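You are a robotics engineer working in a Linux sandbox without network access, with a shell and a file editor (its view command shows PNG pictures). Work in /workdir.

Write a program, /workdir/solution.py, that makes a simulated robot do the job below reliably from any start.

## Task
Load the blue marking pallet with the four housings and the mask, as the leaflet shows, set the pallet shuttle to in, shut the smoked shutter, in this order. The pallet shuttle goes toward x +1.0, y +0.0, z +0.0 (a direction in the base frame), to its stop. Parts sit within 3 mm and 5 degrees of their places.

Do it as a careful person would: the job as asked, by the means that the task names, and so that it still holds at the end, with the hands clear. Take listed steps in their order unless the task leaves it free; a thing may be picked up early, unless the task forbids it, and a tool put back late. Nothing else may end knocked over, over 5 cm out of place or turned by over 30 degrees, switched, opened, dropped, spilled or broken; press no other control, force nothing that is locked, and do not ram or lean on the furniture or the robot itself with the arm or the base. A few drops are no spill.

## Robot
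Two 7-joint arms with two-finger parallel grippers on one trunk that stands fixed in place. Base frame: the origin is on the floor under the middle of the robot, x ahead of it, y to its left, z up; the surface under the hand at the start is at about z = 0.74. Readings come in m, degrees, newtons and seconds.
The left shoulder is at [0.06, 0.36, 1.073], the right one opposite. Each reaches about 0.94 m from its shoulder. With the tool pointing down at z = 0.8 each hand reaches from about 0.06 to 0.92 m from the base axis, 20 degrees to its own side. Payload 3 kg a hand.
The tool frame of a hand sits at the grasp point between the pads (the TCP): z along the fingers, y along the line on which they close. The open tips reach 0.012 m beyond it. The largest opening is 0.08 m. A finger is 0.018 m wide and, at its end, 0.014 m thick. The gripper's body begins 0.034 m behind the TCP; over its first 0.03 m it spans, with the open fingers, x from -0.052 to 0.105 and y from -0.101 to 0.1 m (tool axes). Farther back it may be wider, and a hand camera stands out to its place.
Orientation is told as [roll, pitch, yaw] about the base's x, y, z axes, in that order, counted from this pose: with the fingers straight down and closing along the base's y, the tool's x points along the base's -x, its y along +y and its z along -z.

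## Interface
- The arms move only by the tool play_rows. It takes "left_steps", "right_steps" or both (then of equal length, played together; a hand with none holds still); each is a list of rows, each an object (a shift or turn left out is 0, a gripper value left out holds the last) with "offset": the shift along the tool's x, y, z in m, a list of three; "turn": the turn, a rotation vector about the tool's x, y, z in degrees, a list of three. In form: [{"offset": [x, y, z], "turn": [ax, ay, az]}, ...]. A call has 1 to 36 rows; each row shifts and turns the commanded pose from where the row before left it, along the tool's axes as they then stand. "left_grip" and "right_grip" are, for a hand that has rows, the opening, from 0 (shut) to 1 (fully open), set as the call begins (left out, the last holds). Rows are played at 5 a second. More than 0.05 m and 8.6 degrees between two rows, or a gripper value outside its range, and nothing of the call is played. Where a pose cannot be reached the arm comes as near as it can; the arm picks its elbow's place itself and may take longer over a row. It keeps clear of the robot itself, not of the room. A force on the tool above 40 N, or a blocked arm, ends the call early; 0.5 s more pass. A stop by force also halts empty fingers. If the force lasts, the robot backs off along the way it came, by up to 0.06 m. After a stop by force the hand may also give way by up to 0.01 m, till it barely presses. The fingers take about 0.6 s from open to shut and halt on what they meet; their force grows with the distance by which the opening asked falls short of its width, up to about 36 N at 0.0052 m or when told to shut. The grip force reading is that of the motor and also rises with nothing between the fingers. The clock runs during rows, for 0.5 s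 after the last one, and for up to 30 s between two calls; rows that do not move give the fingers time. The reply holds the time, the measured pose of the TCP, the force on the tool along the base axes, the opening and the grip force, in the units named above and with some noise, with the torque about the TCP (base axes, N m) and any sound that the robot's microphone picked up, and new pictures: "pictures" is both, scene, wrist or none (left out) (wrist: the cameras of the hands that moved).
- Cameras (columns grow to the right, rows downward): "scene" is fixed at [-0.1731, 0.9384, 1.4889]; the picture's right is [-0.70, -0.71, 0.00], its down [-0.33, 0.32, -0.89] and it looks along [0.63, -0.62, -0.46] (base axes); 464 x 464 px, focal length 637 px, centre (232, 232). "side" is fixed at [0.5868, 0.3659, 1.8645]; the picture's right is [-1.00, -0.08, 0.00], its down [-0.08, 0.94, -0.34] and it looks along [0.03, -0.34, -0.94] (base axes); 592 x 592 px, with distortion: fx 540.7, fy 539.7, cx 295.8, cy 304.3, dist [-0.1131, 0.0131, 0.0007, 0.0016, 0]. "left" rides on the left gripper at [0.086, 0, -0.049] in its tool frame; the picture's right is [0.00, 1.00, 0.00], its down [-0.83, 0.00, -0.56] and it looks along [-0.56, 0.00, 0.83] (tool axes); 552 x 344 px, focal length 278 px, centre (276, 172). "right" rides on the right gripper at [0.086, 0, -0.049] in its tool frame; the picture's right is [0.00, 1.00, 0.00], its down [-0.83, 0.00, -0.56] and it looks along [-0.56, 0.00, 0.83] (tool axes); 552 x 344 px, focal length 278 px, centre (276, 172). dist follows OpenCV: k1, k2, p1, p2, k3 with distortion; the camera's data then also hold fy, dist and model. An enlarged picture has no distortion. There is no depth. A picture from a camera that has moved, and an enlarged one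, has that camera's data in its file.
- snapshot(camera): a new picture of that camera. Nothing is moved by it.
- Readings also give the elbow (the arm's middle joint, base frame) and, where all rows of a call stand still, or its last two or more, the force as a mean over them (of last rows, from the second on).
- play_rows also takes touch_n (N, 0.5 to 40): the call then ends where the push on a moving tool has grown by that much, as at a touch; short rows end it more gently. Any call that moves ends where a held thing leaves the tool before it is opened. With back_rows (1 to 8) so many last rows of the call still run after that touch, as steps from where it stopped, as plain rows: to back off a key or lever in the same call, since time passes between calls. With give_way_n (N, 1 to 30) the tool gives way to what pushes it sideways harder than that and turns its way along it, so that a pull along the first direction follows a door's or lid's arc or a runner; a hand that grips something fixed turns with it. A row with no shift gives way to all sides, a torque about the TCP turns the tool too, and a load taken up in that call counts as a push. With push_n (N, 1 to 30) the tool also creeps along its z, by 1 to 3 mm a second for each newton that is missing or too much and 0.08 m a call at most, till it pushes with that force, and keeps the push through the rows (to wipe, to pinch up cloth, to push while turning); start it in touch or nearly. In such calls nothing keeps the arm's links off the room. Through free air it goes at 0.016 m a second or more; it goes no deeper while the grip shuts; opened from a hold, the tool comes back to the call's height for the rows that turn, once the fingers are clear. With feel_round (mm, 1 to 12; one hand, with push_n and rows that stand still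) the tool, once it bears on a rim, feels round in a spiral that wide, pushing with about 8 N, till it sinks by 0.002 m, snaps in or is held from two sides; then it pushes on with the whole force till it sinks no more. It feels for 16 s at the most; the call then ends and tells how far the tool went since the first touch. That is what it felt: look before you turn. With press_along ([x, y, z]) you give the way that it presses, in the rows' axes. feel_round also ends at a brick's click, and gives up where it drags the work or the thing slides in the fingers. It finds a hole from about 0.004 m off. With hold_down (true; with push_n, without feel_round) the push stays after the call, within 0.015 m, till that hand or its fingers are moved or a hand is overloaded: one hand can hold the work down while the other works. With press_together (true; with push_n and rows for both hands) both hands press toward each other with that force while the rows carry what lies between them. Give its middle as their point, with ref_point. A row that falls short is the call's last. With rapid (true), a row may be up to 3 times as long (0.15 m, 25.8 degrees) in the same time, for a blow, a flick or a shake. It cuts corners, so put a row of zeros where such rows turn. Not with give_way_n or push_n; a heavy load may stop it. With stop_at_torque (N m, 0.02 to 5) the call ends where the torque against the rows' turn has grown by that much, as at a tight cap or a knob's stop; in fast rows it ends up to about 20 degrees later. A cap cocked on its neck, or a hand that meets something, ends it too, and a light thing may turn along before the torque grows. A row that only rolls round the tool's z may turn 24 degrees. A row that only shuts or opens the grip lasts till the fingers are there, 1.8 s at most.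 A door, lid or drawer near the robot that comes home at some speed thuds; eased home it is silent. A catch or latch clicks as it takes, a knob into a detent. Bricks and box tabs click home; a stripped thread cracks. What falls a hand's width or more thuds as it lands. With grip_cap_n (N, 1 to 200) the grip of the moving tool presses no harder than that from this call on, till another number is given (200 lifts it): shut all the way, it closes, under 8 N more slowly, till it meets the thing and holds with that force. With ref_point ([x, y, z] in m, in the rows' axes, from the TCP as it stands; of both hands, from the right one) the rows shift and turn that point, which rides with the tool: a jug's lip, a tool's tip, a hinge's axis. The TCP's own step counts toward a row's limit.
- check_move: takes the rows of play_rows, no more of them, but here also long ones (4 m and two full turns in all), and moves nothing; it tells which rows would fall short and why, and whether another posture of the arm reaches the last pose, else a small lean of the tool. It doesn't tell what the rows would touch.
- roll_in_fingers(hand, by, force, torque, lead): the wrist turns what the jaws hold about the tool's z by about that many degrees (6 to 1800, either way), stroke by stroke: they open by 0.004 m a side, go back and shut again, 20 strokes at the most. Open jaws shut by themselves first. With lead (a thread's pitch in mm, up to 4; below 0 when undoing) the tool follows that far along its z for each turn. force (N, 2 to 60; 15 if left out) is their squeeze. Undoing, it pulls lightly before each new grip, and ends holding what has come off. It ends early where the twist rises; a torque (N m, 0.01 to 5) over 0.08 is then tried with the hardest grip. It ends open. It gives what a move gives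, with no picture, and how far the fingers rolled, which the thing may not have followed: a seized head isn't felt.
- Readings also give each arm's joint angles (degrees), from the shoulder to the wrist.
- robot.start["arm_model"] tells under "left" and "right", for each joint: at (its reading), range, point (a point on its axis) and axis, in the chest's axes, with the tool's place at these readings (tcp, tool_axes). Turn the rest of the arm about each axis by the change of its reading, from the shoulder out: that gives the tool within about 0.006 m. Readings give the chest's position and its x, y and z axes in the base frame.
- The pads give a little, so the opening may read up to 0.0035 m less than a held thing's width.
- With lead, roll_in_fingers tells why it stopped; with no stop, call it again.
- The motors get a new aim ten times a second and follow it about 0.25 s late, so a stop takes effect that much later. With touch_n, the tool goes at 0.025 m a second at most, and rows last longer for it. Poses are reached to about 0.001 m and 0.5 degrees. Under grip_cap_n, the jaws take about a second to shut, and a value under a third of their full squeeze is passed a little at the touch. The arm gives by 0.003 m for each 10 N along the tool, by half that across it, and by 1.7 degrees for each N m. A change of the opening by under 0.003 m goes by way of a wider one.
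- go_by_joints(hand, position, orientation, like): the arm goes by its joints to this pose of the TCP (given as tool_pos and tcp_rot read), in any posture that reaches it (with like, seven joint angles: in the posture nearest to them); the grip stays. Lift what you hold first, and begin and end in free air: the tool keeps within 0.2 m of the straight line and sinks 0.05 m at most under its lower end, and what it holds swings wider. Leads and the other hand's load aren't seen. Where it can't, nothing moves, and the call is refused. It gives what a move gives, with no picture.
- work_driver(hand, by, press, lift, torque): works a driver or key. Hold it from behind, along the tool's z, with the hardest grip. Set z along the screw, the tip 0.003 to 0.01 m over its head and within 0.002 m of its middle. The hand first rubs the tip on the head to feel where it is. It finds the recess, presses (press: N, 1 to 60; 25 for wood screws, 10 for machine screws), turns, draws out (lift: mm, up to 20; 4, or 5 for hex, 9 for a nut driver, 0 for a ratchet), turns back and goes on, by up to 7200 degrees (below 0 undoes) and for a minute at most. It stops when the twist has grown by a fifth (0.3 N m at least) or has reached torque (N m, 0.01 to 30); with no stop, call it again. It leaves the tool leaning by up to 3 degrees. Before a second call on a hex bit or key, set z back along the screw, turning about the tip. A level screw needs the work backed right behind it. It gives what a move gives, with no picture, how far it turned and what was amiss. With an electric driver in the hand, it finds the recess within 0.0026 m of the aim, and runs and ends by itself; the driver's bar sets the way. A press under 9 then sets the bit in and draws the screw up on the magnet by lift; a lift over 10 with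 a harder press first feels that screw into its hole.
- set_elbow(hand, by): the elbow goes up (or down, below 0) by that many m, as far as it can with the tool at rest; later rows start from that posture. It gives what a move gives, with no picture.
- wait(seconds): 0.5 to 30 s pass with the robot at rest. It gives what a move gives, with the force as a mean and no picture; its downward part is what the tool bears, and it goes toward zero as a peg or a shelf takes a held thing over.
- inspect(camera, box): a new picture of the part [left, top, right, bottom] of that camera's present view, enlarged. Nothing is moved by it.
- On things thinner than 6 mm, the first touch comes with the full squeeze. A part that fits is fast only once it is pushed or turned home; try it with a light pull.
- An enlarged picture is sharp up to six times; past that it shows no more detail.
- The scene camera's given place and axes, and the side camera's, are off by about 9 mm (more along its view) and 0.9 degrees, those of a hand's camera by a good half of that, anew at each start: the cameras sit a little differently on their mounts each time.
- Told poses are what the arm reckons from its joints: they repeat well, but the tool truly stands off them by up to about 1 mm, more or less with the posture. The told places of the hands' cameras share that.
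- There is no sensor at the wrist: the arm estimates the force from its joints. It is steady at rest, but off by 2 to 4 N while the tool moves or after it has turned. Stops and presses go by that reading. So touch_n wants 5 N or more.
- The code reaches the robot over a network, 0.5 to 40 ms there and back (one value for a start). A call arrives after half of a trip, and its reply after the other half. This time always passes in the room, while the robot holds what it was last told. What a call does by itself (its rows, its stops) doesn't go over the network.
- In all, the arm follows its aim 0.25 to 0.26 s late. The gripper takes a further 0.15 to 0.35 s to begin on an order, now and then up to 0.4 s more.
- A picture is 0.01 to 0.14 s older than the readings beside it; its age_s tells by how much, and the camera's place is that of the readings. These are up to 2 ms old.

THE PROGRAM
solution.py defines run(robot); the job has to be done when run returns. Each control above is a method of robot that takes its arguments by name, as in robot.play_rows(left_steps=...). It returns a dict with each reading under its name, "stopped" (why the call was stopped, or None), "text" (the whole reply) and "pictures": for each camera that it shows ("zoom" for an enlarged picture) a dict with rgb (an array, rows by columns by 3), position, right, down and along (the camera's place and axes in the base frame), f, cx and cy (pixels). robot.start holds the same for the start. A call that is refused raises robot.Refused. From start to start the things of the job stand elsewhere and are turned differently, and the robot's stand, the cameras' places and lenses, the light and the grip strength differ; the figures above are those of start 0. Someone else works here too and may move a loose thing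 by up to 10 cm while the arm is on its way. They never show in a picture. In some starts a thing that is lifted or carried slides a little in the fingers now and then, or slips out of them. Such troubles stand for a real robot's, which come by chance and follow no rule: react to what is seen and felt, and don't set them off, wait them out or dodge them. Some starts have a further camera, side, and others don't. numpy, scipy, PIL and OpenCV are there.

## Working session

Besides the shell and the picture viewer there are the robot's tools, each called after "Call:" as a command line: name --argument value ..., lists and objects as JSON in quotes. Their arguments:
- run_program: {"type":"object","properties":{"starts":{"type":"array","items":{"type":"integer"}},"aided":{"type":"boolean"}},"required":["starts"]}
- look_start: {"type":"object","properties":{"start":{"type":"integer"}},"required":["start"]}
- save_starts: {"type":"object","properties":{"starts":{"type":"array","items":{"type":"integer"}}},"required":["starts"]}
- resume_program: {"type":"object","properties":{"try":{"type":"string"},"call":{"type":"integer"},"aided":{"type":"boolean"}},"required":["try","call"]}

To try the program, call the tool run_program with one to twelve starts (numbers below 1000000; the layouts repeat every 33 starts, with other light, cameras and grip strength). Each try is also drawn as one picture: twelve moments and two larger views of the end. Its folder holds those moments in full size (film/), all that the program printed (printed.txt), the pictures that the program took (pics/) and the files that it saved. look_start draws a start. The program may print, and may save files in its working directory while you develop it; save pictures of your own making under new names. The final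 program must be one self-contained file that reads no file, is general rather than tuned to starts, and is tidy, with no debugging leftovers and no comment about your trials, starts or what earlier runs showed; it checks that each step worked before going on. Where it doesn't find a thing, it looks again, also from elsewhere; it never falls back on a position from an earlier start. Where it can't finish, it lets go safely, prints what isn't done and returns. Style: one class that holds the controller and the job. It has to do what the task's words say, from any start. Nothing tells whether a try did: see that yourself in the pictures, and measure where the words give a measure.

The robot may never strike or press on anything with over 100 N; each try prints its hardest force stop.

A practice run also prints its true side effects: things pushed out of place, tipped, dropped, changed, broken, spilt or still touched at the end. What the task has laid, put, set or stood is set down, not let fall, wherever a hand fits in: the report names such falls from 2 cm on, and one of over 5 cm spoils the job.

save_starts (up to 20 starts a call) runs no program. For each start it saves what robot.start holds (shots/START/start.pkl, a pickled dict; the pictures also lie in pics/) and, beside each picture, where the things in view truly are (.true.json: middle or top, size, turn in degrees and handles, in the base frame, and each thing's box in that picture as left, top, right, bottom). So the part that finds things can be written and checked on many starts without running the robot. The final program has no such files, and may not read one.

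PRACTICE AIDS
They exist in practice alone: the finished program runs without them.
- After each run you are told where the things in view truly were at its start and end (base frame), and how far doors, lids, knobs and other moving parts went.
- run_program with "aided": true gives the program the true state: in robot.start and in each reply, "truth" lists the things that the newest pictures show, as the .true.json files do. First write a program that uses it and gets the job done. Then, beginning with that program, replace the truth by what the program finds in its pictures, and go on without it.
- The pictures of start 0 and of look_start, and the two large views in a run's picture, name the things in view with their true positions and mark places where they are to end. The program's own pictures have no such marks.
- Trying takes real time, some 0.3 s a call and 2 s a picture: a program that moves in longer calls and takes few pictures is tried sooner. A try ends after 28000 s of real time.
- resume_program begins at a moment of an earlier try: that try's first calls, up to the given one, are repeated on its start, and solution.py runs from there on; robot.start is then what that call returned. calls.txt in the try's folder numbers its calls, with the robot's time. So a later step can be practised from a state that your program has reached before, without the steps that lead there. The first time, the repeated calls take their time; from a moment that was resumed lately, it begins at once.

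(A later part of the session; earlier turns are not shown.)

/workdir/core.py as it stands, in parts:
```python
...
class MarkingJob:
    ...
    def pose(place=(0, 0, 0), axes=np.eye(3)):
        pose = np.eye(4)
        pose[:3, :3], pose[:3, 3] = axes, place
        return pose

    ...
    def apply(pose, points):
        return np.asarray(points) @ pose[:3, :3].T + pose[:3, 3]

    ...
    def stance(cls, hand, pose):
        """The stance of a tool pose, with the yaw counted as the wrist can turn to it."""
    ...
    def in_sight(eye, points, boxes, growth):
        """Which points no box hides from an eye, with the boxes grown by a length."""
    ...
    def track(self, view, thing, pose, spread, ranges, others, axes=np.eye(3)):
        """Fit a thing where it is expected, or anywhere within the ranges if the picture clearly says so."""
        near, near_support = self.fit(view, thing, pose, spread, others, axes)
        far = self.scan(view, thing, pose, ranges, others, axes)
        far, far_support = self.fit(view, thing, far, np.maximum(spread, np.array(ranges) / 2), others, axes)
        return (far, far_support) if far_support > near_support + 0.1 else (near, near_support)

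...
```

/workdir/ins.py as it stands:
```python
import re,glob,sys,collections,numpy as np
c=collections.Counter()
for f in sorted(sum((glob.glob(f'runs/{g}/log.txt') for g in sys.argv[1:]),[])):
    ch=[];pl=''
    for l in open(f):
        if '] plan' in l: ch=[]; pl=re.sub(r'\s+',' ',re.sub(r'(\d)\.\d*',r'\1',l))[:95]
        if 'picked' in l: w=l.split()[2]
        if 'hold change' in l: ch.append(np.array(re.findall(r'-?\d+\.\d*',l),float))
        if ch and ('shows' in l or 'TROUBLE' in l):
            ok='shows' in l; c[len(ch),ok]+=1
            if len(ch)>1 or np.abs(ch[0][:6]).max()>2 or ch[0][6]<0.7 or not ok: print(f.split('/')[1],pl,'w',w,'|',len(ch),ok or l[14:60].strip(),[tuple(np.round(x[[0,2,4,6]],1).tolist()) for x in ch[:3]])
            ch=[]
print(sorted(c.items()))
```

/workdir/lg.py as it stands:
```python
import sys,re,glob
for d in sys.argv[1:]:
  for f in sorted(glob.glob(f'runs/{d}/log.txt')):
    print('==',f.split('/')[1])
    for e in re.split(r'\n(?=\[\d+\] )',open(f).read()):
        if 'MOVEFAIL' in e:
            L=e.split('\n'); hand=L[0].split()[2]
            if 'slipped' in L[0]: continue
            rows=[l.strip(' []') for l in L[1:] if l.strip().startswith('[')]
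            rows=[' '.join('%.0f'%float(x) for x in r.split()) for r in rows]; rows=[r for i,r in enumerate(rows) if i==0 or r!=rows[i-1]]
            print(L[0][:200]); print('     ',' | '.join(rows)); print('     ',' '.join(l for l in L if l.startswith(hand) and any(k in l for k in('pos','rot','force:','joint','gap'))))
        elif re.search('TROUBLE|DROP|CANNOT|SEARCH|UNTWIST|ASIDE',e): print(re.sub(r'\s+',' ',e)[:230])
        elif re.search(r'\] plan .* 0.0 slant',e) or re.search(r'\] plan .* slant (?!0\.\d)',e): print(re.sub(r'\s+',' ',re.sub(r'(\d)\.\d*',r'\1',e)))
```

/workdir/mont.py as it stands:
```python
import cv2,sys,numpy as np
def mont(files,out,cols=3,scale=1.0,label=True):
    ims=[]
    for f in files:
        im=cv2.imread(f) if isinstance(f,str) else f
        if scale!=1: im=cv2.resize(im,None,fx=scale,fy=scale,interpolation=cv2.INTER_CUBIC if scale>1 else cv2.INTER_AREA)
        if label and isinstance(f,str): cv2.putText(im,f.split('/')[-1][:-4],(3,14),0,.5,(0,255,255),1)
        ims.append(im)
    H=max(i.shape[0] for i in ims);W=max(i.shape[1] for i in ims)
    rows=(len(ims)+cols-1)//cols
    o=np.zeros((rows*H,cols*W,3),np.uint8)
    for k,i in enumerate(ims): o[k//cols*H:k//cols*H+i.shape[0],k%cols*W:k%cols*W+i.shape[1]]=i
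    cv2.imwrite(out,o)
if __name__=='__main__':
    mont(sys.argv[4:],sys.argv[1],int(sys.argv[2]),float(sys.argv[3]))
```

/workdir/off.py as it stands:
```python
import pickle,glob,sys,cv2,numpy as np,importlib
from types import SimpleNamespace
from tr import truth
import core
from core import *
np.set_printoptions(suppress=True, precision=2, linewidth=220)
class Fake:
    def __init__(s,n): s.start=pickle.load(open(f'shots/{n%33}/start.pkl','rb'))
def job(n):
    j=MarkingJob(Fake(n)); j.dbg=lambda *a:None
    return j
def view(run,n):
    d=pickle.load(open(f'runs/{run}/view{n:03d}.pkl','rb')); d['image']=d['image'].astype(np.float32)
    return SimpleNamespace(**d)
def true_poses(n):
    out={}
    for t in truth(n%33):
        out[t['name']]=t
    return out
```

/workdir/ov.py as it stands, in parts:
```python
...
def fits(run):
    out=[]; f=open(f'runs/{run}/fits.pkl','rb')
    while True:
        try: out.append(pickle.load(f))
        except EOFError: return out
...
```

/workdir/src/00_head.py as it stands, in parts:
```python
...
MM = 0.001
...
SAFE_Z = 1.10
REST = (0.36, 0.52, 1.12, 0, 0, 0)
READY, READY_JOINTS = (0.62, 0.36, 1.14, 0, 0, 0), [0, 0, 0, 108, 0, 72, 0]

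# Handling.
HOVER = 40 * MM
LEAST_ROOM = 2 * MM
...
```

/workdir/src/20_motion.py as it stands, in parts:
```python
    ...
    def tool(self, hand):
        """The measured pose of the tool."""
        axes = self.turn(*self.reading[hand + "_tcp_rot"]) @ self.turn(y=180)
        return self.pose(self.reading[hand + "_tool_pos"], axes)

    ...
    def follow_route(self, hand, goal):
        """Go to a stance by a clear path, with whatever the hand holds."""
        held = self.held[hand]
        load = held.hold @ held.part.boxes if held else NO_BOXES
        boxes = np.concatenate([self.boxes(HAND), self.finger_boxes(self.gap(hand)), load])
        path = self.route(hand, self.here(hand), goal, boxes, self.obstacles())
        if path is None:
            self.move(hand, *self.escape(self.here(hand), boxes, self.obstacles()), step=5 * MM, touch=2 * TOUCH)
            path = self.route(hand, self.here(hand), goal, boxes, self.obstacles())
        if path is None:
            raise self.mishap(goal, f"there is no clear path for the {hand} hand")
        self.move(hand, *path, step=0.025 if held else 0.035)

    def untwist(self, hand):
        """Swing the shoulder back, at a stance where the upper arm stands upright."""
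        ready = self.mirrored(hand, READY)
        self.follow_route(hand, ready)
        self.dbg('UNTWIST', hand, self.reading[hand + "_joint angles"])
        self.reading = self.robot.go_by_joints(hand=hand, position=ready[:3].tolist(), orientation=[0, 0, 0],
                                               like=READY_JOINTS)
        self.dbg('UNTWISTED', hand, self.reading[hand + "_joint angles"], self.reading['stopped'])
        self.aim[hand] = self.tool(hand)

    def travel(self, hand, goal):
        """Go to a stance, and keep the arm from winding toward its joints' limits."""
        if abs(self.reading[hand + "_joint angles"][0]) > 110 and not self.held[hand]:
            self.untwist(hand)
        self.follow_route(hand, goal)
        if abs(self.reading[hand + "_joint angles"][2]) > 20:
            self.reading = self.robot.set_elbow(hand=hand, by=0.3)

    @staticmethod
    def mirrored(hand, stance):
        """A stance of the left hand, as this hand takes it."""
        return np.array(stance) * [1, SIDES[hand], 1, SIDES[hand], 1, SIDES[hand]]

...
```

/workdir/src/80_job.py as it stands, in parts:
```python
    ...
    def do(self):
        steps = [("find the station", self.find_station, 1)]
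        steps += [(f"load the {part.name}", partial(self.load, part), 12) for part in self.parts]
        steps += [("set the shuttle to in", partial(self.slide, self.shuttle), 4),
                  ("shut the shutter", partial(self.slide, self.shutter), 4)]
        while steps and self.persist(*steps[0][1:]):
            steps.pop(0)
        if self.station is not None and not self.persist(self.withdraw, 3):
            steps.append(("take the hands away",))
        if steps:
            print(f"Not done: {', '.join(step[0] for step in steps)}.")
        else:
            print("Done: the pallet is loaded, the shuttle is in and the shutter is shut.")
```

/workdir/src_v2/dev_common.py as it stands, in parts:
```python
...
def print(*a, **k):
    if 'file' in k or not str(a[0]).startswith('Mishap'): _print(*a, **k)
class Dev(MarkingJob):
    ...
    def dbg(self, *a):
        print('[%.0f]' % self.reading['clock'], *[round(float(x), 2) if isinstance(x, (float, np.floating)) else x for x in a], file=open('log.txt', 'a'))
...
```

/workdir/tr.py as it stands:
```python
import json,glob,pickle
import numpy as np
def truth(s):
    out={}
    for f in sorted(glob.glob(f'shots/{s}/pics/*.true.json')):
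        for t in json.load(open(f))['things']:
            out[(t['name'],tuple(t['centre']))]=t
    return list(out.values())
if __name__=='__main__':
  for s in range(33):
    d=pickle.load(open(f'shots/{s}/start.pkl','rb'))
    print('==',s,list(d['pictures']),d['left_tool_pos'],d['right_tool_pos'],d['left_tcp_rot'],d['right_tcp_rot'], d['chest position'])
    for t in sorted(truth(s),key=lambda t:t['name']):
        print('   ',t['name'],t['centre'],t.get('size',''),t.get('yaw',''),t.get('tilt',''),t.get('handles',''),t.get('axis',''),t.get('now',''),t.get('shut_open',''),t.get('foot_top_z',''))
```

```bash
cd /workdir && cat > drift.py <<'E'
from off import *
import re
for run in sys.argv[1:]:
    last={}; seen=set(); print(run); n=0
    for l in open(f'runs/{run}/log.txt'):
        m=re.match(r'\[(\d+)\]\s+j (\w+) \[(.*?)\]',l)
        if m: last[m[2]]=np.array(m[3].split(),float); fresh=m[2]
        if 'touch' in l or 'picked' in l: fresh=None; print('T' if 'touch' in l else 'P',end=' ')
        m=re.match(r'\[(\d+)\]\s+fit (\d+)',l)
        if m and m[2] not in seen and fresh and int(m[1])<330:
            seen.add(m[2]); v=view(run,int(m[2]))
            if v.hand==fresh: print(m[1]+v.hand[0],'(%.1f %.1f %.1f)'%tuple(v.tool[:3,3]*1000-last[v.hand][:3]),end=' '); fresh=None
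    print()
E
python3 drift.py 018_start46 018_start47 018_start50; grep -a -A6 MOVEFAIL runs/018_start46/log.txt | grep -a '_pos\|joint' | head -3;  grep -a -A16 MOVEFAIL runs/018_start54/log.txt | grep -a '_pos\|joint'
```

```text
018_start46
16r (-0.1 -0.9 -0.5) 21r (0.0 -0.2 0.2) 24r (0.1 -1.0 1.1) 27r (-0.3 -1.8 -0.2) 30r (-0.5 -0.9 0.2) 47l (0.1 -1.4 -0.9) 51l (0.6 -0.5 -0.4) 55l (0.5 -0.8 -0.4) 58l (0.6 -0.0 0.2) 76l (-0.2 0.4 -0.8) P 86l (0.2 -0.1 -0.5) T 113r (-0.2 -1.6 0.5) P 131r (-0.3 -1.7 0.7) 134r (0.9 -1.5 0.2) 152l (-0.0 -3.1 1.2) 170r (130.5 67.9 -101.6) 182r (0.0 -2.7 -1.1) P 192r (0.7 -2.8 -1.3) T 221l (0.0 -0.7 1.7) P 231l (-0.1 -1.6 0.3) T 260r (-3.4 -0.5 -1.7) P 270r (-2.9 -0.8 -2.7) T T 297l (0.2 -3.3 1.7) 304l (1.5 -1.3 3.5) 315l (0.7 -3.2 2.3) P 
018_start47
16r (-0.1 0.0 -0.4) 20r (0.3 0.2 0.0) 24r (0.6 -0.1 0.1) 26r (0.0 0.1 0.0) 33r (0.3 -0.4 -0.2) 47l (0.1 -0.5 0.2) 51l (0.0 -0.7 0.6) 55l (-0.1 -0.2 0.9) 77l (-0.2 -0.8 0.8) P 88l (-0.7 -0.1 0.9) T 115r (-0.4 0.3 0.8) P 126r (-1.2 0.5 1.1) T 154l (-0.3 -0.4 -1.0) P 164l (0.4 -0.5 -1.6) T 192r (-1.3 1.8 0.7) P 202r (-2.6 2.5 2.0) T 227l (-1.0 -2.1 3.2) 238l (-2.9 -3.6 0.9) 282l (-1.5 -1.5 2.2) 293l (-3.8 -3.7 1.0) P T T T 
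018_start50
16r (-0.5 -0.8 -1.2) 20r (0.1 -0.8 -0.5) 24r (-0.6 -0.8 0.1) 27r (-0.5 -0.8 0.0) 33r (-0.1 -1.1 -0.7) 47l (-0.5 -1.1 -0.1) 51l (0.1 -0.3 0.3) 54l (-0.4 -0.7 0.7) 57l (-0.3 0.6 0.5) 75l (-0.3 0.1 -1.0) 80l (-0.4 0.5 -0.4) 87l (-0.2 0.1 -0.4) 101r (0.3 -2.2 -0.7) P T 132l (-2.2 -0.3 -0.8) P 141l (-2.2 -0.6 -0.9) T 167r (0.7 -1.9 2.8) 177r (0.7 -1.7 2.5) 199l (-0.8 -1.9 -0.2) 216r (130.9 -61.2 -8.0) 228r (0.5 -2.4 2.1) 239r (-0.0 -1.3 2.4) 256l (-1.4 -2.3 0.5) 275r (130.2 -61.0 -7.8) 286r (-0.6 -2.4 1.7) 297r (-0.3 -1.0 2.0) 316l (-2.1 -2.5 0.2) P T T P P T P T T T 
 left_tool_pos: [0.6059, 0.3888, 0.8051]
 right_tool_pos: [0.3914, -0.0103, 0.8269]
right_joint angles: [40.4, 16.0, 3.4, 141.3, -76.4, 17.7, 116.2]
```

```bash
cd /workdir && for s in 47 48 52; do echo == $s; grep -a ' j \|UNTW\|slid ' runs/018_start$s/log.txt | tail -16 | grep -v UNTWISTED | sed -E 's/([0-9])\.[0-9]*/\1/g; s/  */ /g; s/,//g' | cut -c1-100 | head -11; done; grep -a CANNOT -A3 runs/018_start52/log.txt | grep -a 'fall short' | cut -c50-330 | head -3
```

```text
== 47
[332] j left [ 827 216 803 -182 31 0] [1 54 7 87 -45 9 -135]
[348] j left [635 -38 854 -89 32 0 ] [60 61 -33 62 3 81 -53]
[370] j left [ 360 520 1120 0 -0 0] [27 -58 -41 146 -35 85 6]
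[376] j right [500 -9 826 0 -25 0 ] [-98 -31 141 136 1 0 48]
[396] slid shuttle right True 1 22 [0 0 1]
[404] j right [ 620 -360 1140 0 -0 0] [-123 0 123 109 -0 71 -0]
[404] UNTWIST right [-123 0 123 109 -0 71 -0]
[412] j right [615 -9 939 0 -50 0 ] [-87 -42 113 124 -44 -6 93]
[415] j right [742 -9 962 0 -50 0 ] [-123 -39 142 99 -49 5 83]
[429] slid shutter right True 1 28 [-3 -4 -0]
[437] j right [ 620 -360 1140 0 -0 0] [-129 0 129 108 0 71 -0]
== 48
[191] j right [ 535 -194 805 83 -10 0 ] [17 21 1 137 26 19 -89]
[203] j right [535 -59 836 89 -9 -0 ] [28 23 3 128 18 24 -74]
[221] j right [ 360 -520 1120 0 -0 0] [-9 -40 -15 147 -10 73 -18]
[225] j left [778 252 799 73 -0 -0 ] [13 52 -6 80 7 48 77]
[241] j left [535 -10 851 -0 0 -0 ] [29 27 8 115 -6 36 41]
[260] j left [ 360 520 1120 0 -0 0] [-3 -41 -20 146 -13 73 -15]
[266] j right [400 -10 827 0 -25 0 ] [49 16 -6 141 -73 15 114]
[284] slid shuttle right True 2 21 [0 1 1]
[290] j right [515 -10 940 0 -50 0 ] [113 38 -80 135 -67 -3 117]
[294] j right [ 620 -360 1140 0 -0 0] [99 -38 -81 105 -37 83 26]
[294] UNTWIST right [99 -38 -81 105 -37 83 26]
== 52
[307] j left [586 311 799 21 -0 -0 ] [-4 25 8 131 -7 23 32]
[322] j left [435 -9 852 -0 0 0 ] [18 19 24 132 -14 30 55]
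[337] j left [ 360 520 1120 0 -0 0] [-12 -41 -13 147 -9 72 -19]
[342] j left [299 -9 827 0 -20 0 ] [39 12 15 147 -67 20 118]
[360] slid shuttle left True 0 21 [0 -3 0]
[366] j left [414 -9 940 0 -50 0 ] [137 35 -89 146 -61 6 118]
[371] j left [ 620 360 1140 0 -0 0] [128 0 -129 108 0 71 -0]
[371] UNTWIST left [128 0 -129 108 0 71 -0]
[379] j left [541 -9 963 0 -50 0 ] [115 45 -69 136 25 -3 37]
[395] slid shutter left True 0 27 [0 -0 -0]
[401] j left [414 -9 940 0 -50 0 ] [140 43 -87 150 -30 0 95]
ht hand would fall short: row 5 (row 5: the arm would meet the robot's body; short by 0.154 m and 0.0 degrees; another posture of the arm reaches the last pose)
t hand would fall short: row 6 (row 6: the arm would meet the robot's body; short by 0.17 m and 0.0 degrees; another posture of the arm reaches the last pose)
ht hand would fall short: row 5 (row 5: the arm would meet the robot's body; short by 0.17 m and 0.0 degrees; another posture of the arm reaches the last pose)
```

```bash
cd /workdir && python3 - <<'E'
def sub(f,a,b,n=1):
    s=open('src/'+f).read(); assert s.count(a)>=1,(f,a); open('src/'+f,'w').write(s.replace(a,b) if n==0 else s.replace(a,b,n))
def between(f,a,b,new):
    s=open('src/'+f).read(); i=s.index(a); k=s.index(b,i) if b else len(s); open('src/'+f,'w').write(s[:i]+new+s[k:])
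between('00_head.py','REST = (','\n# Handling','''READY = (0.62, 0.36, 1.14, 0, 0, 0)
REST, REST_JOINTS = (0.36, 0.52, 1.12, 0, 0, 0), [0, -40, 0, 147, 0, 73, 0]
''')
between('20_motion.py','    def untwist(','    @staticmethod\n    def mirrored','''    def untwist(self, hand):
        """Swing the shoulder back, high above the table."""
        self.follow_route(hand, self.mirrored(hand, READY))
        self.dbg('UNTWIST', hand, self.reading[hand + "_joint angles"])
        self.reading = self.robot.go_by_joints(hand=hand, position=self.mirrored(hand, REST)[:3].tolist(),
                                               orientation=[0, 0, 0], like=REST_JOINTS)
        self.dbg('UNTWISTED', hand, self.reading[hand + "_joint angles"], self.reading['stopped'])

    def travel(self, hand, goal):
        """Go to a stance, and keep the arm from winding toward its joints' limits."""
        if abs(self.reading[hand + "_joint angles"][0]) > 110 and not self.held[hand]:
            self.untwist(hand)
        self.follow_route(hand, goal)
        if abs(self.reading[hand + "_joint angles"][2]) > 20:
            self.reading = self.robot.set_elbow(hand=hand, by=0.3)
        self.aim[hand] = self.tool(hand)

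''')
sub('20_motion.py','''        held = self.held[hand]
        load =''','''        held, self.aim[hand] = self.held[hand], self.tool(hand)
        load =''')
sub('80_job.py','partial(self.slide, self.shuttle), 4)','partial(self.slide, self.shuttle), 6)')
sub('80_job.py','partial(self.slide, self.shutter), 4)','partial(self.slide, self.shutter), 6)')
E
./build.sh dev_job.py; grep -a -B3 -A3 'TROUBLE the silver housing slipped' runs/018_start49/log.txt | grep -a 'picked\|MOVEFAIL\|_pos' | cut -c1-120; for s in 35 46 49 52; do grep -a -A22 'MOVEFAIL.*slipped' runs/018_start$s/log.txt | grep -a '_tool_pos\|^ *\[\[' | tr '\n' ' ' | sed 's/  */ /g'; echo; done
```

```text
 [[558.49 395.17 803.47 -15.45 -0.29 0.03] left_tool_pos: [0.4535, 0.3312, 0.8225] 
 [[ 614.51 -256.19 804.33 48.74 -0.43 0.08] right_tool_pos: [0.65, -0.0686, 0.8309] [[607.38 387.18 763.22 -97.17 45.3 -0.01] left_tool_pos: [0.6059, 0.3888, 0.8051] 
 [[ 384.49 -209.93 764.06 100.71 -0.53 0.1 ] right_tool_pos: [0.3849, -0.2109, 0.8028] [[ 382.73 -211.79 764.13 97.82 -1.1 -0.37] right_tool_pos: [0.3823, -0.2112, 0.8043] 
 [[346.06 165.99 805.31 -47.43 9.34 0.05] left_tool_pos: [0.3984, 0.0455, 0.8347] 
```

Call:
run_program --starts '[46,47,55,56,57,58,59,60,61,62]'

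```text
start 46: the program ran to its end; ended at 560 s after 358 calls; force stops 0; side effects: none; picture: runs/019_start46/film.png
truly, at the start (base frame, m): sensor housing middle [0.694, 0.157, 0.751], turned 62.0 degrees; sensor housing middle [0.614, -0.256, 0.751], turned 48.0 degrees; sensor housing middle [0.541, 0.154, 0.751], turned 90.0 degrees; sensor housing middle [0.688, -0.232, 0.751], turned -112.0 degrees; marking mask middle [0.608, 0.391, 0.751], turned 173.0 degrees; pallet shuttle middle [0.673, -0.01, 0.763], slid to 0.0 (shut 0.0, open 0.195); smoked shutter middle [0.818, -0.01, 0.894], slid to 0.0846 (shut 0.0, open 0.085); marking pallet middle [0.685, -0.01, 0.785], turned -90.0 degrees
truly, at the end (base frame, m): sensor housing middle [0.881, 0.038, 0.782], turned 90.0 degrees; sensor housing middle [0.88, 0.007, 0.782], turned 90.0 degrees; sensor housing middle [0.88, -0.027, 0.782], turned 90.0 degrees; sensor housing middle [0.88, -0.058, 0.782], turned -90.0 degrees; marking mask middle [0.881, -0.01, 0.804], turned 90.0 degrees; pallet shuttle middle [0.868, -0.01, 0.763], slid to 0.195 (shut 0.0, open 0.195); smoked shutter middle [0.818, -0.01, 0.81], slid to -0.0 (shut 0.0, open 0.085)
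truly, parts that move: pallet shuttle slides from 0 (shut) to 195 (open) mm: 0 at the start, 0 to 195 on the way, 195 at the end; smoked shutter slides from 0 (shut) to 85 (open) mm: 84.6 at the start, -0 to 84.6 on the way, -0 at the end
Done: the pallet is loaded, the shuttle is in and the shutter is shut.

start 47: the program ran to its end; ended at 399 s after 254 calls; force stops 0; side effects: none; picture: runs/019_start47/film.png
truly, at the start (base frame, m): sensor housing middle [0.575, 0.219, 0.751], turned 91.0 degrees; sensor housing middle [0.521, -0.231, 0.751], turned -30.0 degrees; sensor housing middle [0.519, 0.151, 0.751], turned -73.0 degrees; sensor housing middle [0.596, -0.214, 0.751], turned 61.0 degrees; marking mask middle [0.83, 0.215, 0.751], turned 177.0 degrees; pallet shuttle middle [0.623, -0.01, 0.763], slid to 0.0 (shut 0.0, open 0.195); smoked shutter middle [0.768, -0.01, 0.894], slid to 0.0846 (shut 0.0, open 0.085); marking pallet middle [0.635, -0.01, 0.785], turned -90.0 degrees
truly, at the end (base frame, m): sensor housing middle [0.829, 0.038, 0.782], turned 90.0 degrees; sensor housing middle [0.83, 0.008, 0.782], turned -90.0 degrees; sensor housing middle [0.83, -0.026, 0.782], turned -90.0 degrees; sensor housing middle [0.83, -0.057, 0.782], turned 90.0 degrees; marking mask middle [0.83, -0.01, 0.804], turned 90.0 degrees; pallet shuttle middle [0.818, -0.01, 0.763], slid to 0.195 (shut 0.0, open 0.195); smoked shutter middle [0.768, -0.01, 0.81], slid to -0.0 (shut 0.0, open 0.085)
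truly, parts that move: pallet shuttle slides from 0 (shut) to 195 (open) mm: 0 at the start, 0 to 195 on the way, 195 at the end; smoked shutter slides from 0 (shut) to 85 (open) mm: 84.6 at the start, -0 to 84.6 on the way, -0 at the end
Done: the pallet is loaded, the shuttle is in and the shutter is shut.

start 55: the program ran to its end; ended at 296 s after 188 calls; force stops 0; side effects: none; picture: runs/019_start55/film.png
truly, at the start (base frame, m): sensor housing middle [0.571, 0.337, 0.751], turned 160.0 degrees; sensor housing middle [0.663, -0.281, 0.751], turned -177.0 degrees; sensor housing middle [0.755, 0.306, 0.751], turned -115.0 degrees; sensor housing middle [0.525, 0.143, 0.751], turned -169.0 degrees; marking mask middle [0.6, 0.241, 0.751], turned 2.0 degrees; pallet shuttle middle [0.673, 0.04, 0.763], slid to 0.0 (shut 0.0, open 0.195); smoked shutter middle [0.818, 0.04, 0.894], slid to 0.0846 (shut 0.0, open 0.085)
truly, at the end (base frame, m): sensor housing middle [0.88, 0.088, 0.782], turned 91.0 degrees; sensor housing middle [0.88, 0.057, 0.782], turned -90.0 degrees; sensor housing middle [0.88, 0.024, 0.782], turned -90.0 degrees; sensor housing middle [0.88, -0.008, 0.782], turned -89.0 degrees; marking mask middle [0.881, 0.04, 0.804], turned 90.0 degrees; pallet shuttle middle [0.868, 0.04, 0.763], slid to 0.195 (shut 0.0, open 0.195); smoked shutter middle [0.818, 0.04, 0.81], slid to -0.0 (shut 0.0, open 0.085)
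truly, parts that move: pallet shuttle slides from 0 (shut) to 195 (open) mm: 0 at the start, 0 to 195 on the way, 195 at the end; smoked shutter slides from 0 (shut) to 85 (open) mm: 84.6 at the start, -0 to 84.6 on the way, -0 at the end
Done: the pallet is loaded, the shuttle is in and the shutter is shut.

start 56: the program ran to its end; ended at 821 s after 526 calls; force stops 0; side effects: none; picture: runs/019_start56/film.png
truly, at the start (base frame, m): sensor housing middle [0.823, 0.396, 0.751], turned -123.0 degrees; sensor housing middle [0.827, -0.165, 0.751], turned -29.0 degrees; sensor housing middle [0.774, 0.248, 0.751], turned -142.0 degrees; sensor housing middle [0.743, -0.158, 0.751], turned -156.0 degrees; marking mask middle [0.686, 0.26, 0.751], turned 87.0 degrees; pallet shuttle middle [0.773, 0.04, 0.763], slid to 0.0 (shut 0.0, open 0.195); smoked shutter middle [0.918, 0.04, 0.894], slid to 0.0846 (shut 0.0, open 0.085)
truly, at the end (base frame, m): sensor housing middle [0.981, 0.089, 0.782], turned 90.0 degrees; sensor housing middle [0.981, 0.058, 0.782], turned -90.0 degrees; sensor housing middle [0.981, 0.023, 0.782], turned -90.0 degrees; sensor housing middle [0.981, -0.007, 0.782], turned -90.0 degrees; marking mask middle [0.981, 0.041, 0.804], turned 90.0 degrees; pallet shuttle middle [0.968, 0.04, 0.763], slid to 0.195 (shut 0.0, open 0.195); smoked shutter middle [0.918, 0.04, 0.81], slid to -0.0 (shut 0.0, open 0.085)
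truly, parts that move: pallet shuttle slides from 0 (shut) to 195 (open) mm: 0 at the start, 0 to 195 on the way, 195 at the end; smoked shutter slides from 0 (shut) to 85 (open) mm: 84.6 at the start, -0 to 84.6 on the way, -0 at the end
Done: the pallet is loaded, the shuttle is in and the shutter is shut.

start 57: the program ran to its end; ended at 319 s after 199 calls; force stops 0; side effects: none; picture: runs/019_start57/film.png
truly, at the start (base frame, m): sensor housing middle [0.503, -0.075, 0.751], turned -52.0 degrees; sensor housing middle [0.468, 0.018, 0.751], turned 7.0 degrees; sensor housing middle [0.481, 0.245, 0.751], turned 146.0 degrees; sensor housing middle [0.542, -0.242, 0.751], turned -156.0 degrees; marking mask middle [0.771, 0.236, 0.751], turned 180.0 degrees; pallet shuttle middle [0.623, -0.01, 0.763], slid to 0.0 (shut 0.0, open 0.195); smoked shutter middle [0.768, -0.01, 0.894], slid to 0.0846 (shut 0.0, open 0.085); marking pallet middle [0.635, -0.01, 0.785], turned -90.0 degrees
truly, at the end (base frame, m): sensor housing middle [0.83, 0.039, 0.782], turned -90.0 degrees; sensor housing middle [0.83, 0.008, 0.782], turned -90.0 degrees; sensor housing middle [0.83, -0.026, 0.782], turned 90.0 degrees; sensor housing middle [0.83, -0.057, 0.782], turned -90.0 degrees; marking mask middle [0.83, -0.01, 0.804], turned -90.0 degrees; pallet shuttle middle [0.818, -0.01, 0.763], slid to 0.195 (shut 0.0, open 0.195); smoked shutter middle [0.768, -0.01, 0.81], slid to -0.0 (shut 0.0, open 0.085)
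truly, parts that move: pallet shuttle slides from 0 (shut) to 195 (open) mm: 0 at the start, 0 to 195 on the way, 195 at the end; smoked shutter slides from 0 (shut) to 85 (open) mm: 84.6 at the start, -0 to 84.6 on the way, -0 at the end
Done: the pallet is loaded, the shuttle is in and the shutter is shut.

start 58: the program ran to its end; ended at 316 s after 197 calls; force stops 0; side effects: none; picture: runs/019_start58/film.png
truly, at the start (base frame, m): sensor housing middle [0.762, 0.33, 0.751], turned -125.0 degrees; sensor housing middle [0.628, -0.247, 0.751], turned -149.0 degrees; sensor housing middle [0.765, 0.433, 0.751], turned -64.0 degrees; sensor housing middle [0.524, -0.231, 0.751], turned 34.0 degrees; marking mask middle [0.575, 0.348, 0.751], turned 61.0 degrees; pallet shuttle middle [0.673, 0.04, 0.763], slid to 0.0 (shut 0.0, open 0.195); smoked shutter middle [0.818, 0.04, 0.894], slid to 0.0846 (shut 0.0, open 0.085); marking pallet middle [0.685, 0.04, 0.785], turned -90.0 degrees
truly, at the end (base frame, m): sensor housing middle [0.881, 0.087, 0.782], turned -90.0 degrees; sensor housing middle [0.881, 0.057, 0.782], turned -90.0 degrees; sensor housing middle [0.881, 0.023, 0.782], turned -90.0 degrees; sensor housing middle [0.881, -0.008, 0.782], turned 90.0 degrees; marking mask middle [0.881, 0.039, 0.804], turned 90.0 degrees; pallet shuttle middle [0.868, 0.04, 0.763], slid to 0.195 (shut 0.0, open 0.195); smoked shutter middle [0.818, 0.04, 0.81], slid to -0.0 (shut 0.0, open 0.085)
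truly, parts that move: pallet shuttle slides from 0 (shut) to 195 (open) mm: 0 at the start, 0 to 195 on the way, 195 at the end; smoked shutter slides from 0 (shut) to 85 (open) mm: 84.6 at the start, -0 to 84.6 on the way, -0 at the end
Done: the pallet is loaded, the shuttle is in and the shutter is shut.

start 59: the program ran to its end; ended at 489 s after 301 calls; force stops 0; side effects: none; picture: runs/019_start59/film.png
truly, at the start (base frame, m): sensor housing middle [0.59, 0.197, 0.751], turned 78.0 degrees; sensor housing middle [0.617, -0.393, 0.751], turned 127.0 degrees; sensor housing middle [0.679, 0.249, 0.751], turned -48.0 degrees; sensor housing middle [0.661, -0.245, 0.751], turned -2.0 degrees; marking mask middle [0.869, 0.259, 0.751], turned 132.0 degrees; pallet shuttle middle [0.623, -0.01, 0.763], slid to 0.0 (shut 0.0, open 0.195); smoked shutter middle [0.768, -0.01, 0.894], slid to 0.0846 (shut 0.0, open 0.085); marking pallet middle [0.635, -0.01, 0.785], turned -90.0 degrees
truly, at the end (base frame, m): sensor housing middle [0.831, 0.038, 0.782], turned 90.0 degrees; sensor housing middle [0.831, 0.007, 0.782], turned 90.0 degrees; sensor housing middle [0.831, -0.027, 0.782], turned -90.0 degrees; sensor housing middle [0.831, -0.058, 0.782], turned -90.0 degrees; marking mask middle [0.831, -0.01, 0.804], turned 90.0 degrees; pallet shuttle middle [0.818, -0.01, 0.763], slid to 0.195 (shut 0.0, open 0.195); smoked shutter middle [0.768, -0.01, 0.81], slid to -0.0 (shut 0.0, open 0.085)
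truly, parts that move: pallet shuttle slides from 0 (shut) to 195 (open) mm: 0 at the start, 0 to 195 on the way, 195 at the end; smoked shutter slides from 0 (shut) to 85 (open) mm: 84.6 at the start, -0 to 84.8 on the way, -0 at the end
Done: the pallet is loaded, the shuttle is in and the shutter is shut.

start 60: the program ran to its end; ended at 342 s after 211 calls; force stops 0; side effects: none; picture: runs/019_start60/film.png
truly, at the start (base frame, m): sensor housing middle [0.729, 0.377, 0.751], turned -15.0 degrees; sensor housing middle [0.635, -0.125, 0.751], turned 84.0 degrees; sensor housing middle [0.478, 0.211, 0.751], turned 158.0 degrees; sensor housing middle [0.57, -0.169, 0.751], turned -121.0 degrees; marking mask middle [0.718, 0.264, 0.751], turned -29.0 degrees; pallet shuttle middle [0.573, 0.04, 0.763], slid to 0.0 (shut 0.0, open 0.195); smoked shutter middle [0.718, 0.04, 0.894], slid to 0.0846 (shut 0.0, open 0.085); leaflet middle [0.847, -0.324, 0.873], turned -93.0 degrees; marking pallet middle [0.585, 0.04, 0.785], turned -90.0 degrees
truly, at the end (base frame, m): sensor housing middle [0.78, 0.088, 0.782], turned -90.0 degrees; sensor housing middle [0.78, 0.057, 0.782], turned 90.0 degrees; sensor housing middle [0.78, 0.023, 0.782], turned 90.0 degrees; sensor housing middle [0.78, -0.008, 0.782], turned -90.0 degrees; marking mask middle [0.78, 0.04, 0.804], turned 90.0 degrees; pallet shuttle middle [0.768, 0.04, 0.763], slid to 0.195 (shut 0.0, open 0.195); smoked shutter middle [0.718, 0.04, 0.81], slid to -0.0 (shut 0.0, open 0.085)
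truly, parts that move: pallet shuttle slides from 0 (shut) to 195 (open) mm: 0 at the start, 0 to 195 on the way, 195 at the end; smoked shutter slides from 0 (shut) to 85 (open) mm: 84.6 at the start, -0 to 84.7 on the way, -0 at the end
Done: the pallet is loaded, the shuttle is in and the shutter is shut.

start 61: the program ran to its end; ended at 356 s after 222 calls; force stops 0; side effects: none; picture: runs/019_start61/film.png
truly, at the start (base frame, m): sensor housing middle [0.537, 0.294, 0.751], turned 175.0 degrees; sensor housing middle [0.677, -0.238, 0.751], turned -30.0 degrees; sensor housing middle [0.701, 0.154, 0.751], turned -62.0 degrees; sensor housing middle [0.565, -0.173, 0.751], turned -160.0 degrees; marking mask middle [0.758, 0.365, 0.751], turned 155.0 degrees; pallet shuttle middle [0.623, -0.01, 0.763], slid to 0.0 (shut 0.0, open 0.195); smoked shutter middle [0.768, -0.01, 0.894], slid to 0.0846 (shut 0.0, open 0.085); marking pallet middle [0.635, -0.01, 0.785], turned -90.0 degrees
truly, at the end (base frame, m): sensor housing middle [0.83, 0.039, 0.782], turned 90.0 degrees; sensor housing middle [0.83, 0.008, 0.782], turned -90.0 degrees; sensor housing middle [0.83, -0.026, 0.782], turned -90.0 degrees; sensor housing middle [0.83, -0.057, 0.782], turned -90.0 degrees; marking mask middle [0.83, -0.009, 0.804], turned 91.0 degrees; pallet shuttle middle [0.818, -0.01, 0.763], slid to 0.195 (shut 0.0, open 0.195); smoked shutter middle [0.768, -0.01, 0.81], slid to -0.0 (shut 0.0, open 0.085)
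truly, parts that move: pallet shuttle slides from 0 (shut) to 195 (open) mm: 0 at the start, 0 to 195 on the way, 195 at the end; smoked shutter slides from 0 (shut) to 85 (open) mm: 84.6 at the start, -0 to 84.6 on the way, -0 at the end
Done: the pallet is loaded, the shuttle is in and the shutter is shut.

start 62: the program ran to its end; ended at 390 s after 260 calls; force stops 0; side effects: none; picture: runs/019_start62/film.png
truly, at the start (base frame, m): sensor housing middle [0.748, 0.4, 0.751], turned -45.0 degrees; sensor housing middle [0.666, -0.145, 0.751], turned 28.0 degrees; sensor housing middle [0.765, 0.217, 0.751], turned 119.0 degrees; sensor housing middle [0.596, -0.123, 0.751], turned -133.0 degrees; marking mask middle [0.835, 0.38, 0.751], turned -84.0 degrees; pallet shuttle middle [0.723, 0.04, 0.763], slid to 0.0 (shut 0.0, open 0.195); smoked shutter middle [0.868, 0.04, 0.894], slid to 0.0846 (shut 0.0, open 0.085); marking pallet middle [0.735, 0.04, 0.785], turned -90.0 degrees
truly, at the end (base frame, m): sensor housing middle [0.93, 0.088, 0.782], turned -90.0 degrees; sensor housing middle [0.93, 0.057, 0.782], turned 90.0 degrees; sensor housing middle [0.93, 0.023, 0.782], turned 90.0 degrees; sensor housing middle [0.93, -0.008, 0.782], turned -90.0 degrees; marking mask middle [0.93, 0.039, 0.804], turned -90.0 degrees; pallet shuttle middle [0.918, 0.04, 0.763], slid to 0.1949 (shut 0.0, open 0.195); smoked shutter middle [0.868, 0.04, 0.81], slid to -0.0 (shut 0.0, open 0.085)
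truly, parts that move: pallet shuttle slides from 0 (shut) to 195 (open) mm: 0 at the start, 0 to 194.9 on the way, 194.9 at the end; smoked shutter slides from 0 (shut) to 85 (open) mm: 84.6 at the start, -0 to 84.7 on the way, -0 at the end
Done: the pallet is loaded, the shuttle is in and the shutter is shut.
```

```bash
cd /workdir; python3 lg.py '019_*' | grep -v 'SEARCH holes' | cut -c1-150 | awk '/^==/{n=0} {n++; if(n<26)print}'; python3 ins.py '018_*' '019_*' | cut -c1-200 | tail -14
```

```text
== 019_start46
[149] TROUBLE the black housing is not where it was seen
[169] TROUBLE the black housing slipped out of the fingers
[203] SEARCH black housing guess [543.95 68.05 751. ] found [543.12 68.1 750.34] tilt 0.48 mark 0.62 [39, 40, 41, 42, 43]
[266] TROUBLE the gold housing slipped out of the fingers
[315] SEARCH gold housing guess [ 687.93 -232.65 751.02] found [ 687.7 -231.83 751.5 ] tilt 0.69 mark 0.67 [56, 57, 58, 59, 60]
[334] TROUBLE the gold housing slipped out of the fingers
[376] SEARCH gold housing guess [ 689.21 -235.94 751.02] found [ 689.12 -235.93 751.37] tilt 0.68 mark 0.67 [70, 71, 72, 73, 74]
[429] TROUBLE the mask slipped out of the fingers
[455] SEARCH mask guess [642.93 208.68 740.05] found [642.35 208.49 740.61] tilt 1.23 mark 0.64 [81, 82, 83, 84, 85]
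[469] plan mask left [642 208 759 45 -1 -0 ] [685 -9 811 0 0 -0] 0 slant 1 0
== 019_start47
[239] TROUBLE the mask is not where it was seen
[263] TROUBLE the mask slipped out of the fingers
[290] SEARCH mask guess [605.75 233.58 740.06] found [605.39 233.36 741.44] tilt 0.29 mark 0.66 [42, 43, 44, 45, 46]
== 019_start55
== 019_start56
[120] plan silver housing right [ 823 -168 764 150 10 -0 ] [639 116 764 90 10 0 ] 0 slant 0 0
[199] plan black housing left [776 246 763 -51 -0 -0 ] [639 115 763 -90 -0 0 ] 0 slant 0 0
[289] TROUBLE the black housing does not seem to sit in its place
[346] SEARCH black housing guess [783.78 21.57 786.1 ] found [783.16 20. 785.66] tilt 4.69 mark 0.44 [56, 57, 58, 59, 60]
[346] plan black housing right [783 17 800 89 -24 1] [783 21 797 89 -19 -0 ] 0 slant 4 0
[364] TROUBLE the black housing slipped out of the fingers
[425] SEARCH black housing guess [783.12 22.42 785.03] found [782.57 21.32 786.35] tilt 5.03 mark 0.4 [75, 76, 77, 78, 79]
[425] plan black housing right [784 10 805 89 -31 5] [632 115 774 0 -20 0 ] 0 slant 5 12
[447] TROUBLE the fingers did not get the black housing
[507] SEARCH black housing guess [784.46 21.2 786.95] found [782.64 21.17 785.54] tilt 4.51 mark 0.4 [94, 95, 96, 97, 98]
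[507] plan black housing right [783 10 804 88 -30 4] [632 115 774 0 -20 0 ] 0 slant 4 12
[528] TROUBLE the fingers did not get the black housing
[587] SEARCH black housing guess [784.13 22.31 787.98] found [783.66 22.68 786.11] tilt 2.13 mark 0.39 [113, 114, 115, 116, 117]
[587] plan black housing right [784 20 801 90 -20 2] [783 21 797 89 -19 -0 ] 0 slant 2 0
[668] TROUBLE the mask slipped out of the fingers
[727] SEARCH mask guess [710.04 192.11 744.31] found [707.55 199.44 749.51] tilt 4.11 mark 0.51 [135, 136, 137, 138, 139]
[727] plan mask left [707 200 769 -2 -8 -3] [784 40 813 0 -10 -0] 0 slant 4 0
== 019_start57
== 019_start58
== 019_start59
[131] TROUBLE the silver housing slipped out of the fingers
[200] SEARCH silver housing guess [613.7 -32.47 790.16] found [616.15 -38.32 790.86] tilt 1.31 mark 0.48 [45, 46, 47, 48, 49]
[200] plan silver housing right [616 -38 803 94 0 0] [634 6 794 90 0 0 ] 0 slant 1 0
[346] TROUBLE the mask slipped out of the fingers
[373] SEARCH mask guess [808.42 305.08 740.06] found [807.89 304.53 740.39] tilt 0.72 mark 0.58 [62, 63, 64, 65, 66]
== 019_start60
[111] plan silver housing right [ 633 -122 766 -6 -20 0 ] [437 114 766 0 -20 0 ] 0 slant 0 0
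== 019_start61
[154] plan black housing left [ 697 151 766 -152 32 0 ] [ 487 64 766 -180 32 -0 ] 0 slant 0 0
== 019_start62
[96] SEARCH red housing guess [467.87 506.82 790.35] found [455.73 499.81 801.15] tilt 180.0 mark 0.0 [31, 32, 33, 34, 35]
[96] TROUBLE the red housing is nowhere to be seen
[158] TROUBLE the silver housing is not where it was seen
018_start51 [146] plan black housing left [755 248 766 55 20 -0 ] [585 21 796 -89 19 0 ] 0 slant 0 0  w 39.1 | 2 True [(0.1, 0.2, -0.0, 0.8), (-1.3, 2.4, -3.4, 0.9)]
018_start52 [266] plan gold housing right [289 66 764 90 10 0 ] [434 -57 796 89 10 0 ] 0 slant 0 0  w 39.3 | 1 True [(-1.1, 2.2, 0.8, 0.8)]
018_start53 [142] plan black housing left [570 160 763 -75 0 0 ] [635 -27 794 -91 0 0 ] 0 slant 0 0  w 39.4 | 1 True [(-2.2, 1.1, 0.8, 0.8)]
018_start53 [211] plan mask left [ 906 292 762 -181 32 -0 ] [636 -12 814 -91 32 -0 ] 0 slant 0 0  w 39.7 | 1 True [(-3.6, 0.6, 2.4, 0.8)]
019_start46 [106] plan silver housing right [ 614 -254 763 48 -0 -0 ] [684 6 794 90 0 0 ] 0 slant 0 0  w 39.1 | 1 True [(-0.8, 1.8, -0.8, 0.7)]
019_start47 [185] plan gold housing right [ 596 -212 764 61 -10 -0 ] [634 -58 795 90 -10 0 ] 0 slant 0 0  w 39.1 | 2 True [(-0.2, 0.1, -0.2, 0.7), (0.5, 3.5, 3.2, 0.7)]
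019_start55 [102] plan silver housing right [ 663 -281 763 2 -0 -0 ] [685 56 794 90 -0 -0 ] 0 slant 0 0  w 39.2 | 1 True [(-0.7, 0.2, -2.1, 0.8)]
019_start55 [143] plan black housing left [ 755 303 763 -114 0 -0 ] [685 22 794 -90 -0 -0 ] 0 slant 0 0  w 39.2 | 1 True [(-1.8, 3.2, -0.9, 0.8)]
019_start56 [155] plan silver housing left [639 117 766 -90 -20 0 ] [784 58 797 -90 -20 -0 ] 0 slant 0 0  w 39.1 | 2 True [(-0.1, -0.0, -0.1, 0.9), (-0.0, 0.0, -0.1, 1.0)]
019_start56 [228] plan black housing right [637 115 766 0 -20 0 ] [784 21 797 89 -19 -0 ] 0 slant 0 0  w 39.1 | 3 True [(-2.2, 6.8, 15.3, 0.8), (0.9, 0.1, 0.1, 0.8), (1.6, -1.3, 0.1, 0.9)]
019_start56 [587] plan black housing right [784 20 801 90 -20 2] [783 21 797 89 -19 -0 ] 0 slant 2 0  w 38.8 | 1 True [(-4.3, 4.6, -0.3, 0.9)]
019_start59 [200] plan silver housing right [616 -38 803 94 0 0] [634 6 794 90 0 0 ] 0 slant 1 0  w 39.3 | 1 True [(-0.4, -0.1, -2.2, 0.9)]
019_start59 [386] plan mask left [ 807 304 759 -136 0 -0] [ 635 -9 811 -180 -0 0] 0 slant 0 0  w 11.9 | 1 True [(-0.3, 4.9, -0.5, 0.8)]
[((1, True), 93), ((2, True), 6), ((3, True), 1)]
```

```bash
cd /workdir && grep -a 'fit.*red housing' runs/019_start62/log.txt | head -3 | cut -c1-110; grep -a ' j ' runs/019_start62/log.txt | head -16 | cut -c1-22 | tr -s ' ' | tr '\n' ' '; echo; cat > g1.py <<'E'
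from ov import *
import os
class New(MarkingJob):
    def visible_edges(self, view, thing, pose, others):
        eye, points = view.camera[:3, 3], self.apply(pose, thing.edges[:, 0])
        lower = eye - 0.07 * norm(eye - pose[:3, 3]) * pose[:3, 2]
        return thing.edges[self.in_sight(eye, points, pose @ thing.boxes, -0.5 * MM) & self.in_sight(lower, points, pose @ thing.boxes, -0.5 * MM)
                           & self.in_sight(eye, points, np.concatenate([view.fingers, others]), 1.2 * MM)]
def d(p,g,ax):
    return np.array([*((p-g)[:3,3]@ax*1000)[[0,2]],Rotation.from_matrix(ax.T@p[:3,:3]@g[:3,:3].T@ax).as_rotvec(degrees=True)[1]])
j=job(0); n=New(Fake(0)); th={t.name:t for t in j.parts}; tot=0
for f in sorted(glob.glob('runs/01[689]_*/fits.pkl')):
    run=f.split('/')[1]; seen=set()
    for F in fits(run):
        if F[1] in th and not np.allclose(F[6],np.eye(3)) and F[0] not in seen:
            seen.add(F[0]); v=view(run,F[0]); part=th[F[1]]; sp=[MM,.5*MM,.4*MM,.5,.5,.5]; tot+=1
            a,sa=j.track(v,part,F[2],sp,[5*MM,0,6*MM,0,16,0],F[5],F[6])
            b,sb=j.track(v,part,F[2],sp,[5*MM,0,6*MM,0,6,0],F[5],F[6])
            c,sc=n.track(v,part,F[2],sp,[5*MM,0,6*MM,0,6,0],F[5],F[6])
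            A,B,C=(d(x,F[2],F[6]) for x in (a,b,c))
            if max(np.abs((A-B)/[1,1,2]).max(),np.abs((A-C)/[1,1,2]).max())>0.6 or abs(A[2])>6: print(run,F[0],F[1][:5],'tilt %.0f'%j.stance(v.hand,v.tool)[4],*['%s %.2f'%(np.round(x,1),s) for x,s in ((A,sa),(B,sb),(C,sc))])
print(tot)
E
OMP_NUM_THREADS=1 python3 g1.py | tr -s ' '
```

```text
[35]     fit 11 red housing [748.11 400.45 751.01] [-0.    0.   44.84] sup 0.74
[96]     fit 31 red housing [455.73 499.81 801.15] [ 0.    0.   31.25] sup 0.0
[96]     fit 32 red housing [455.73 499.81 801.15] [ 0.    0.   31.25] sup 0.0
[23] j left [719 [27] j left [699 [32] j left [699 [35] j left [ 60 [38] j left [604 [42] j left [ 73 [45] j left [ 73 [48] j left [ 63 [50] j left [ 36 [57] j right [71 [60] j right [69 [63] j right [69 [66] j right [ 6 [69] j right [60 [72] j right [ 7 [76] j right [ 7 
016_start0 73 silve tilt -20 [-4.3 5.4 10.8] 0.85 [-1.6 1. 0.2] 0.81 [-1.6 1. 0.2] 0.81
016_start0 273 black tilt -20 [-0.4 5.7 16.4] 0.85 [ 1.5 0.3 -0.2] 0.72 [ 1.5 0.3 -0.2] 0.72
016_start12 76 silve tilt -0 [-0.6 0.5 -0.8] 0.81 [ 0.2 0.1 -0. ] 0.69 [ 0.2 0.1 -0. ] 0.69
018_start47 24 red h tilt -10 [ 0.1 -0.1 -0.2] 0.75 [-1.1 0.7 -0.9] 0.86 [-1.1 0.7 -0.9] 0.86
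018_start49 135 mask tilt 34 [-0.3 -0. -0. ] 0.72 [-0.3 -0. -0. ] 0.72 [-1.5 1.6 1.7] 0.83
019_start56 39 black tilt -20 [-2.2 6.8 15.3] 0.85 [0.1 1.6 2.2] 0.92 [0.1 1.6 2.2] 0.92
019_start56 40 black tilt -35 [0.9 0.1 0.1] 0.77 [0.9 0.1 0.1] 0.77 [ 3.6 -0.9 4. ] 0.69
019_start56 41 black tilt -35 [ 1.6 -1.3 0.1] 0.86 [ 1.6 -1.3 0.1] 0.86 [ 2.2 -0.3 6. ] 0.77
139
```

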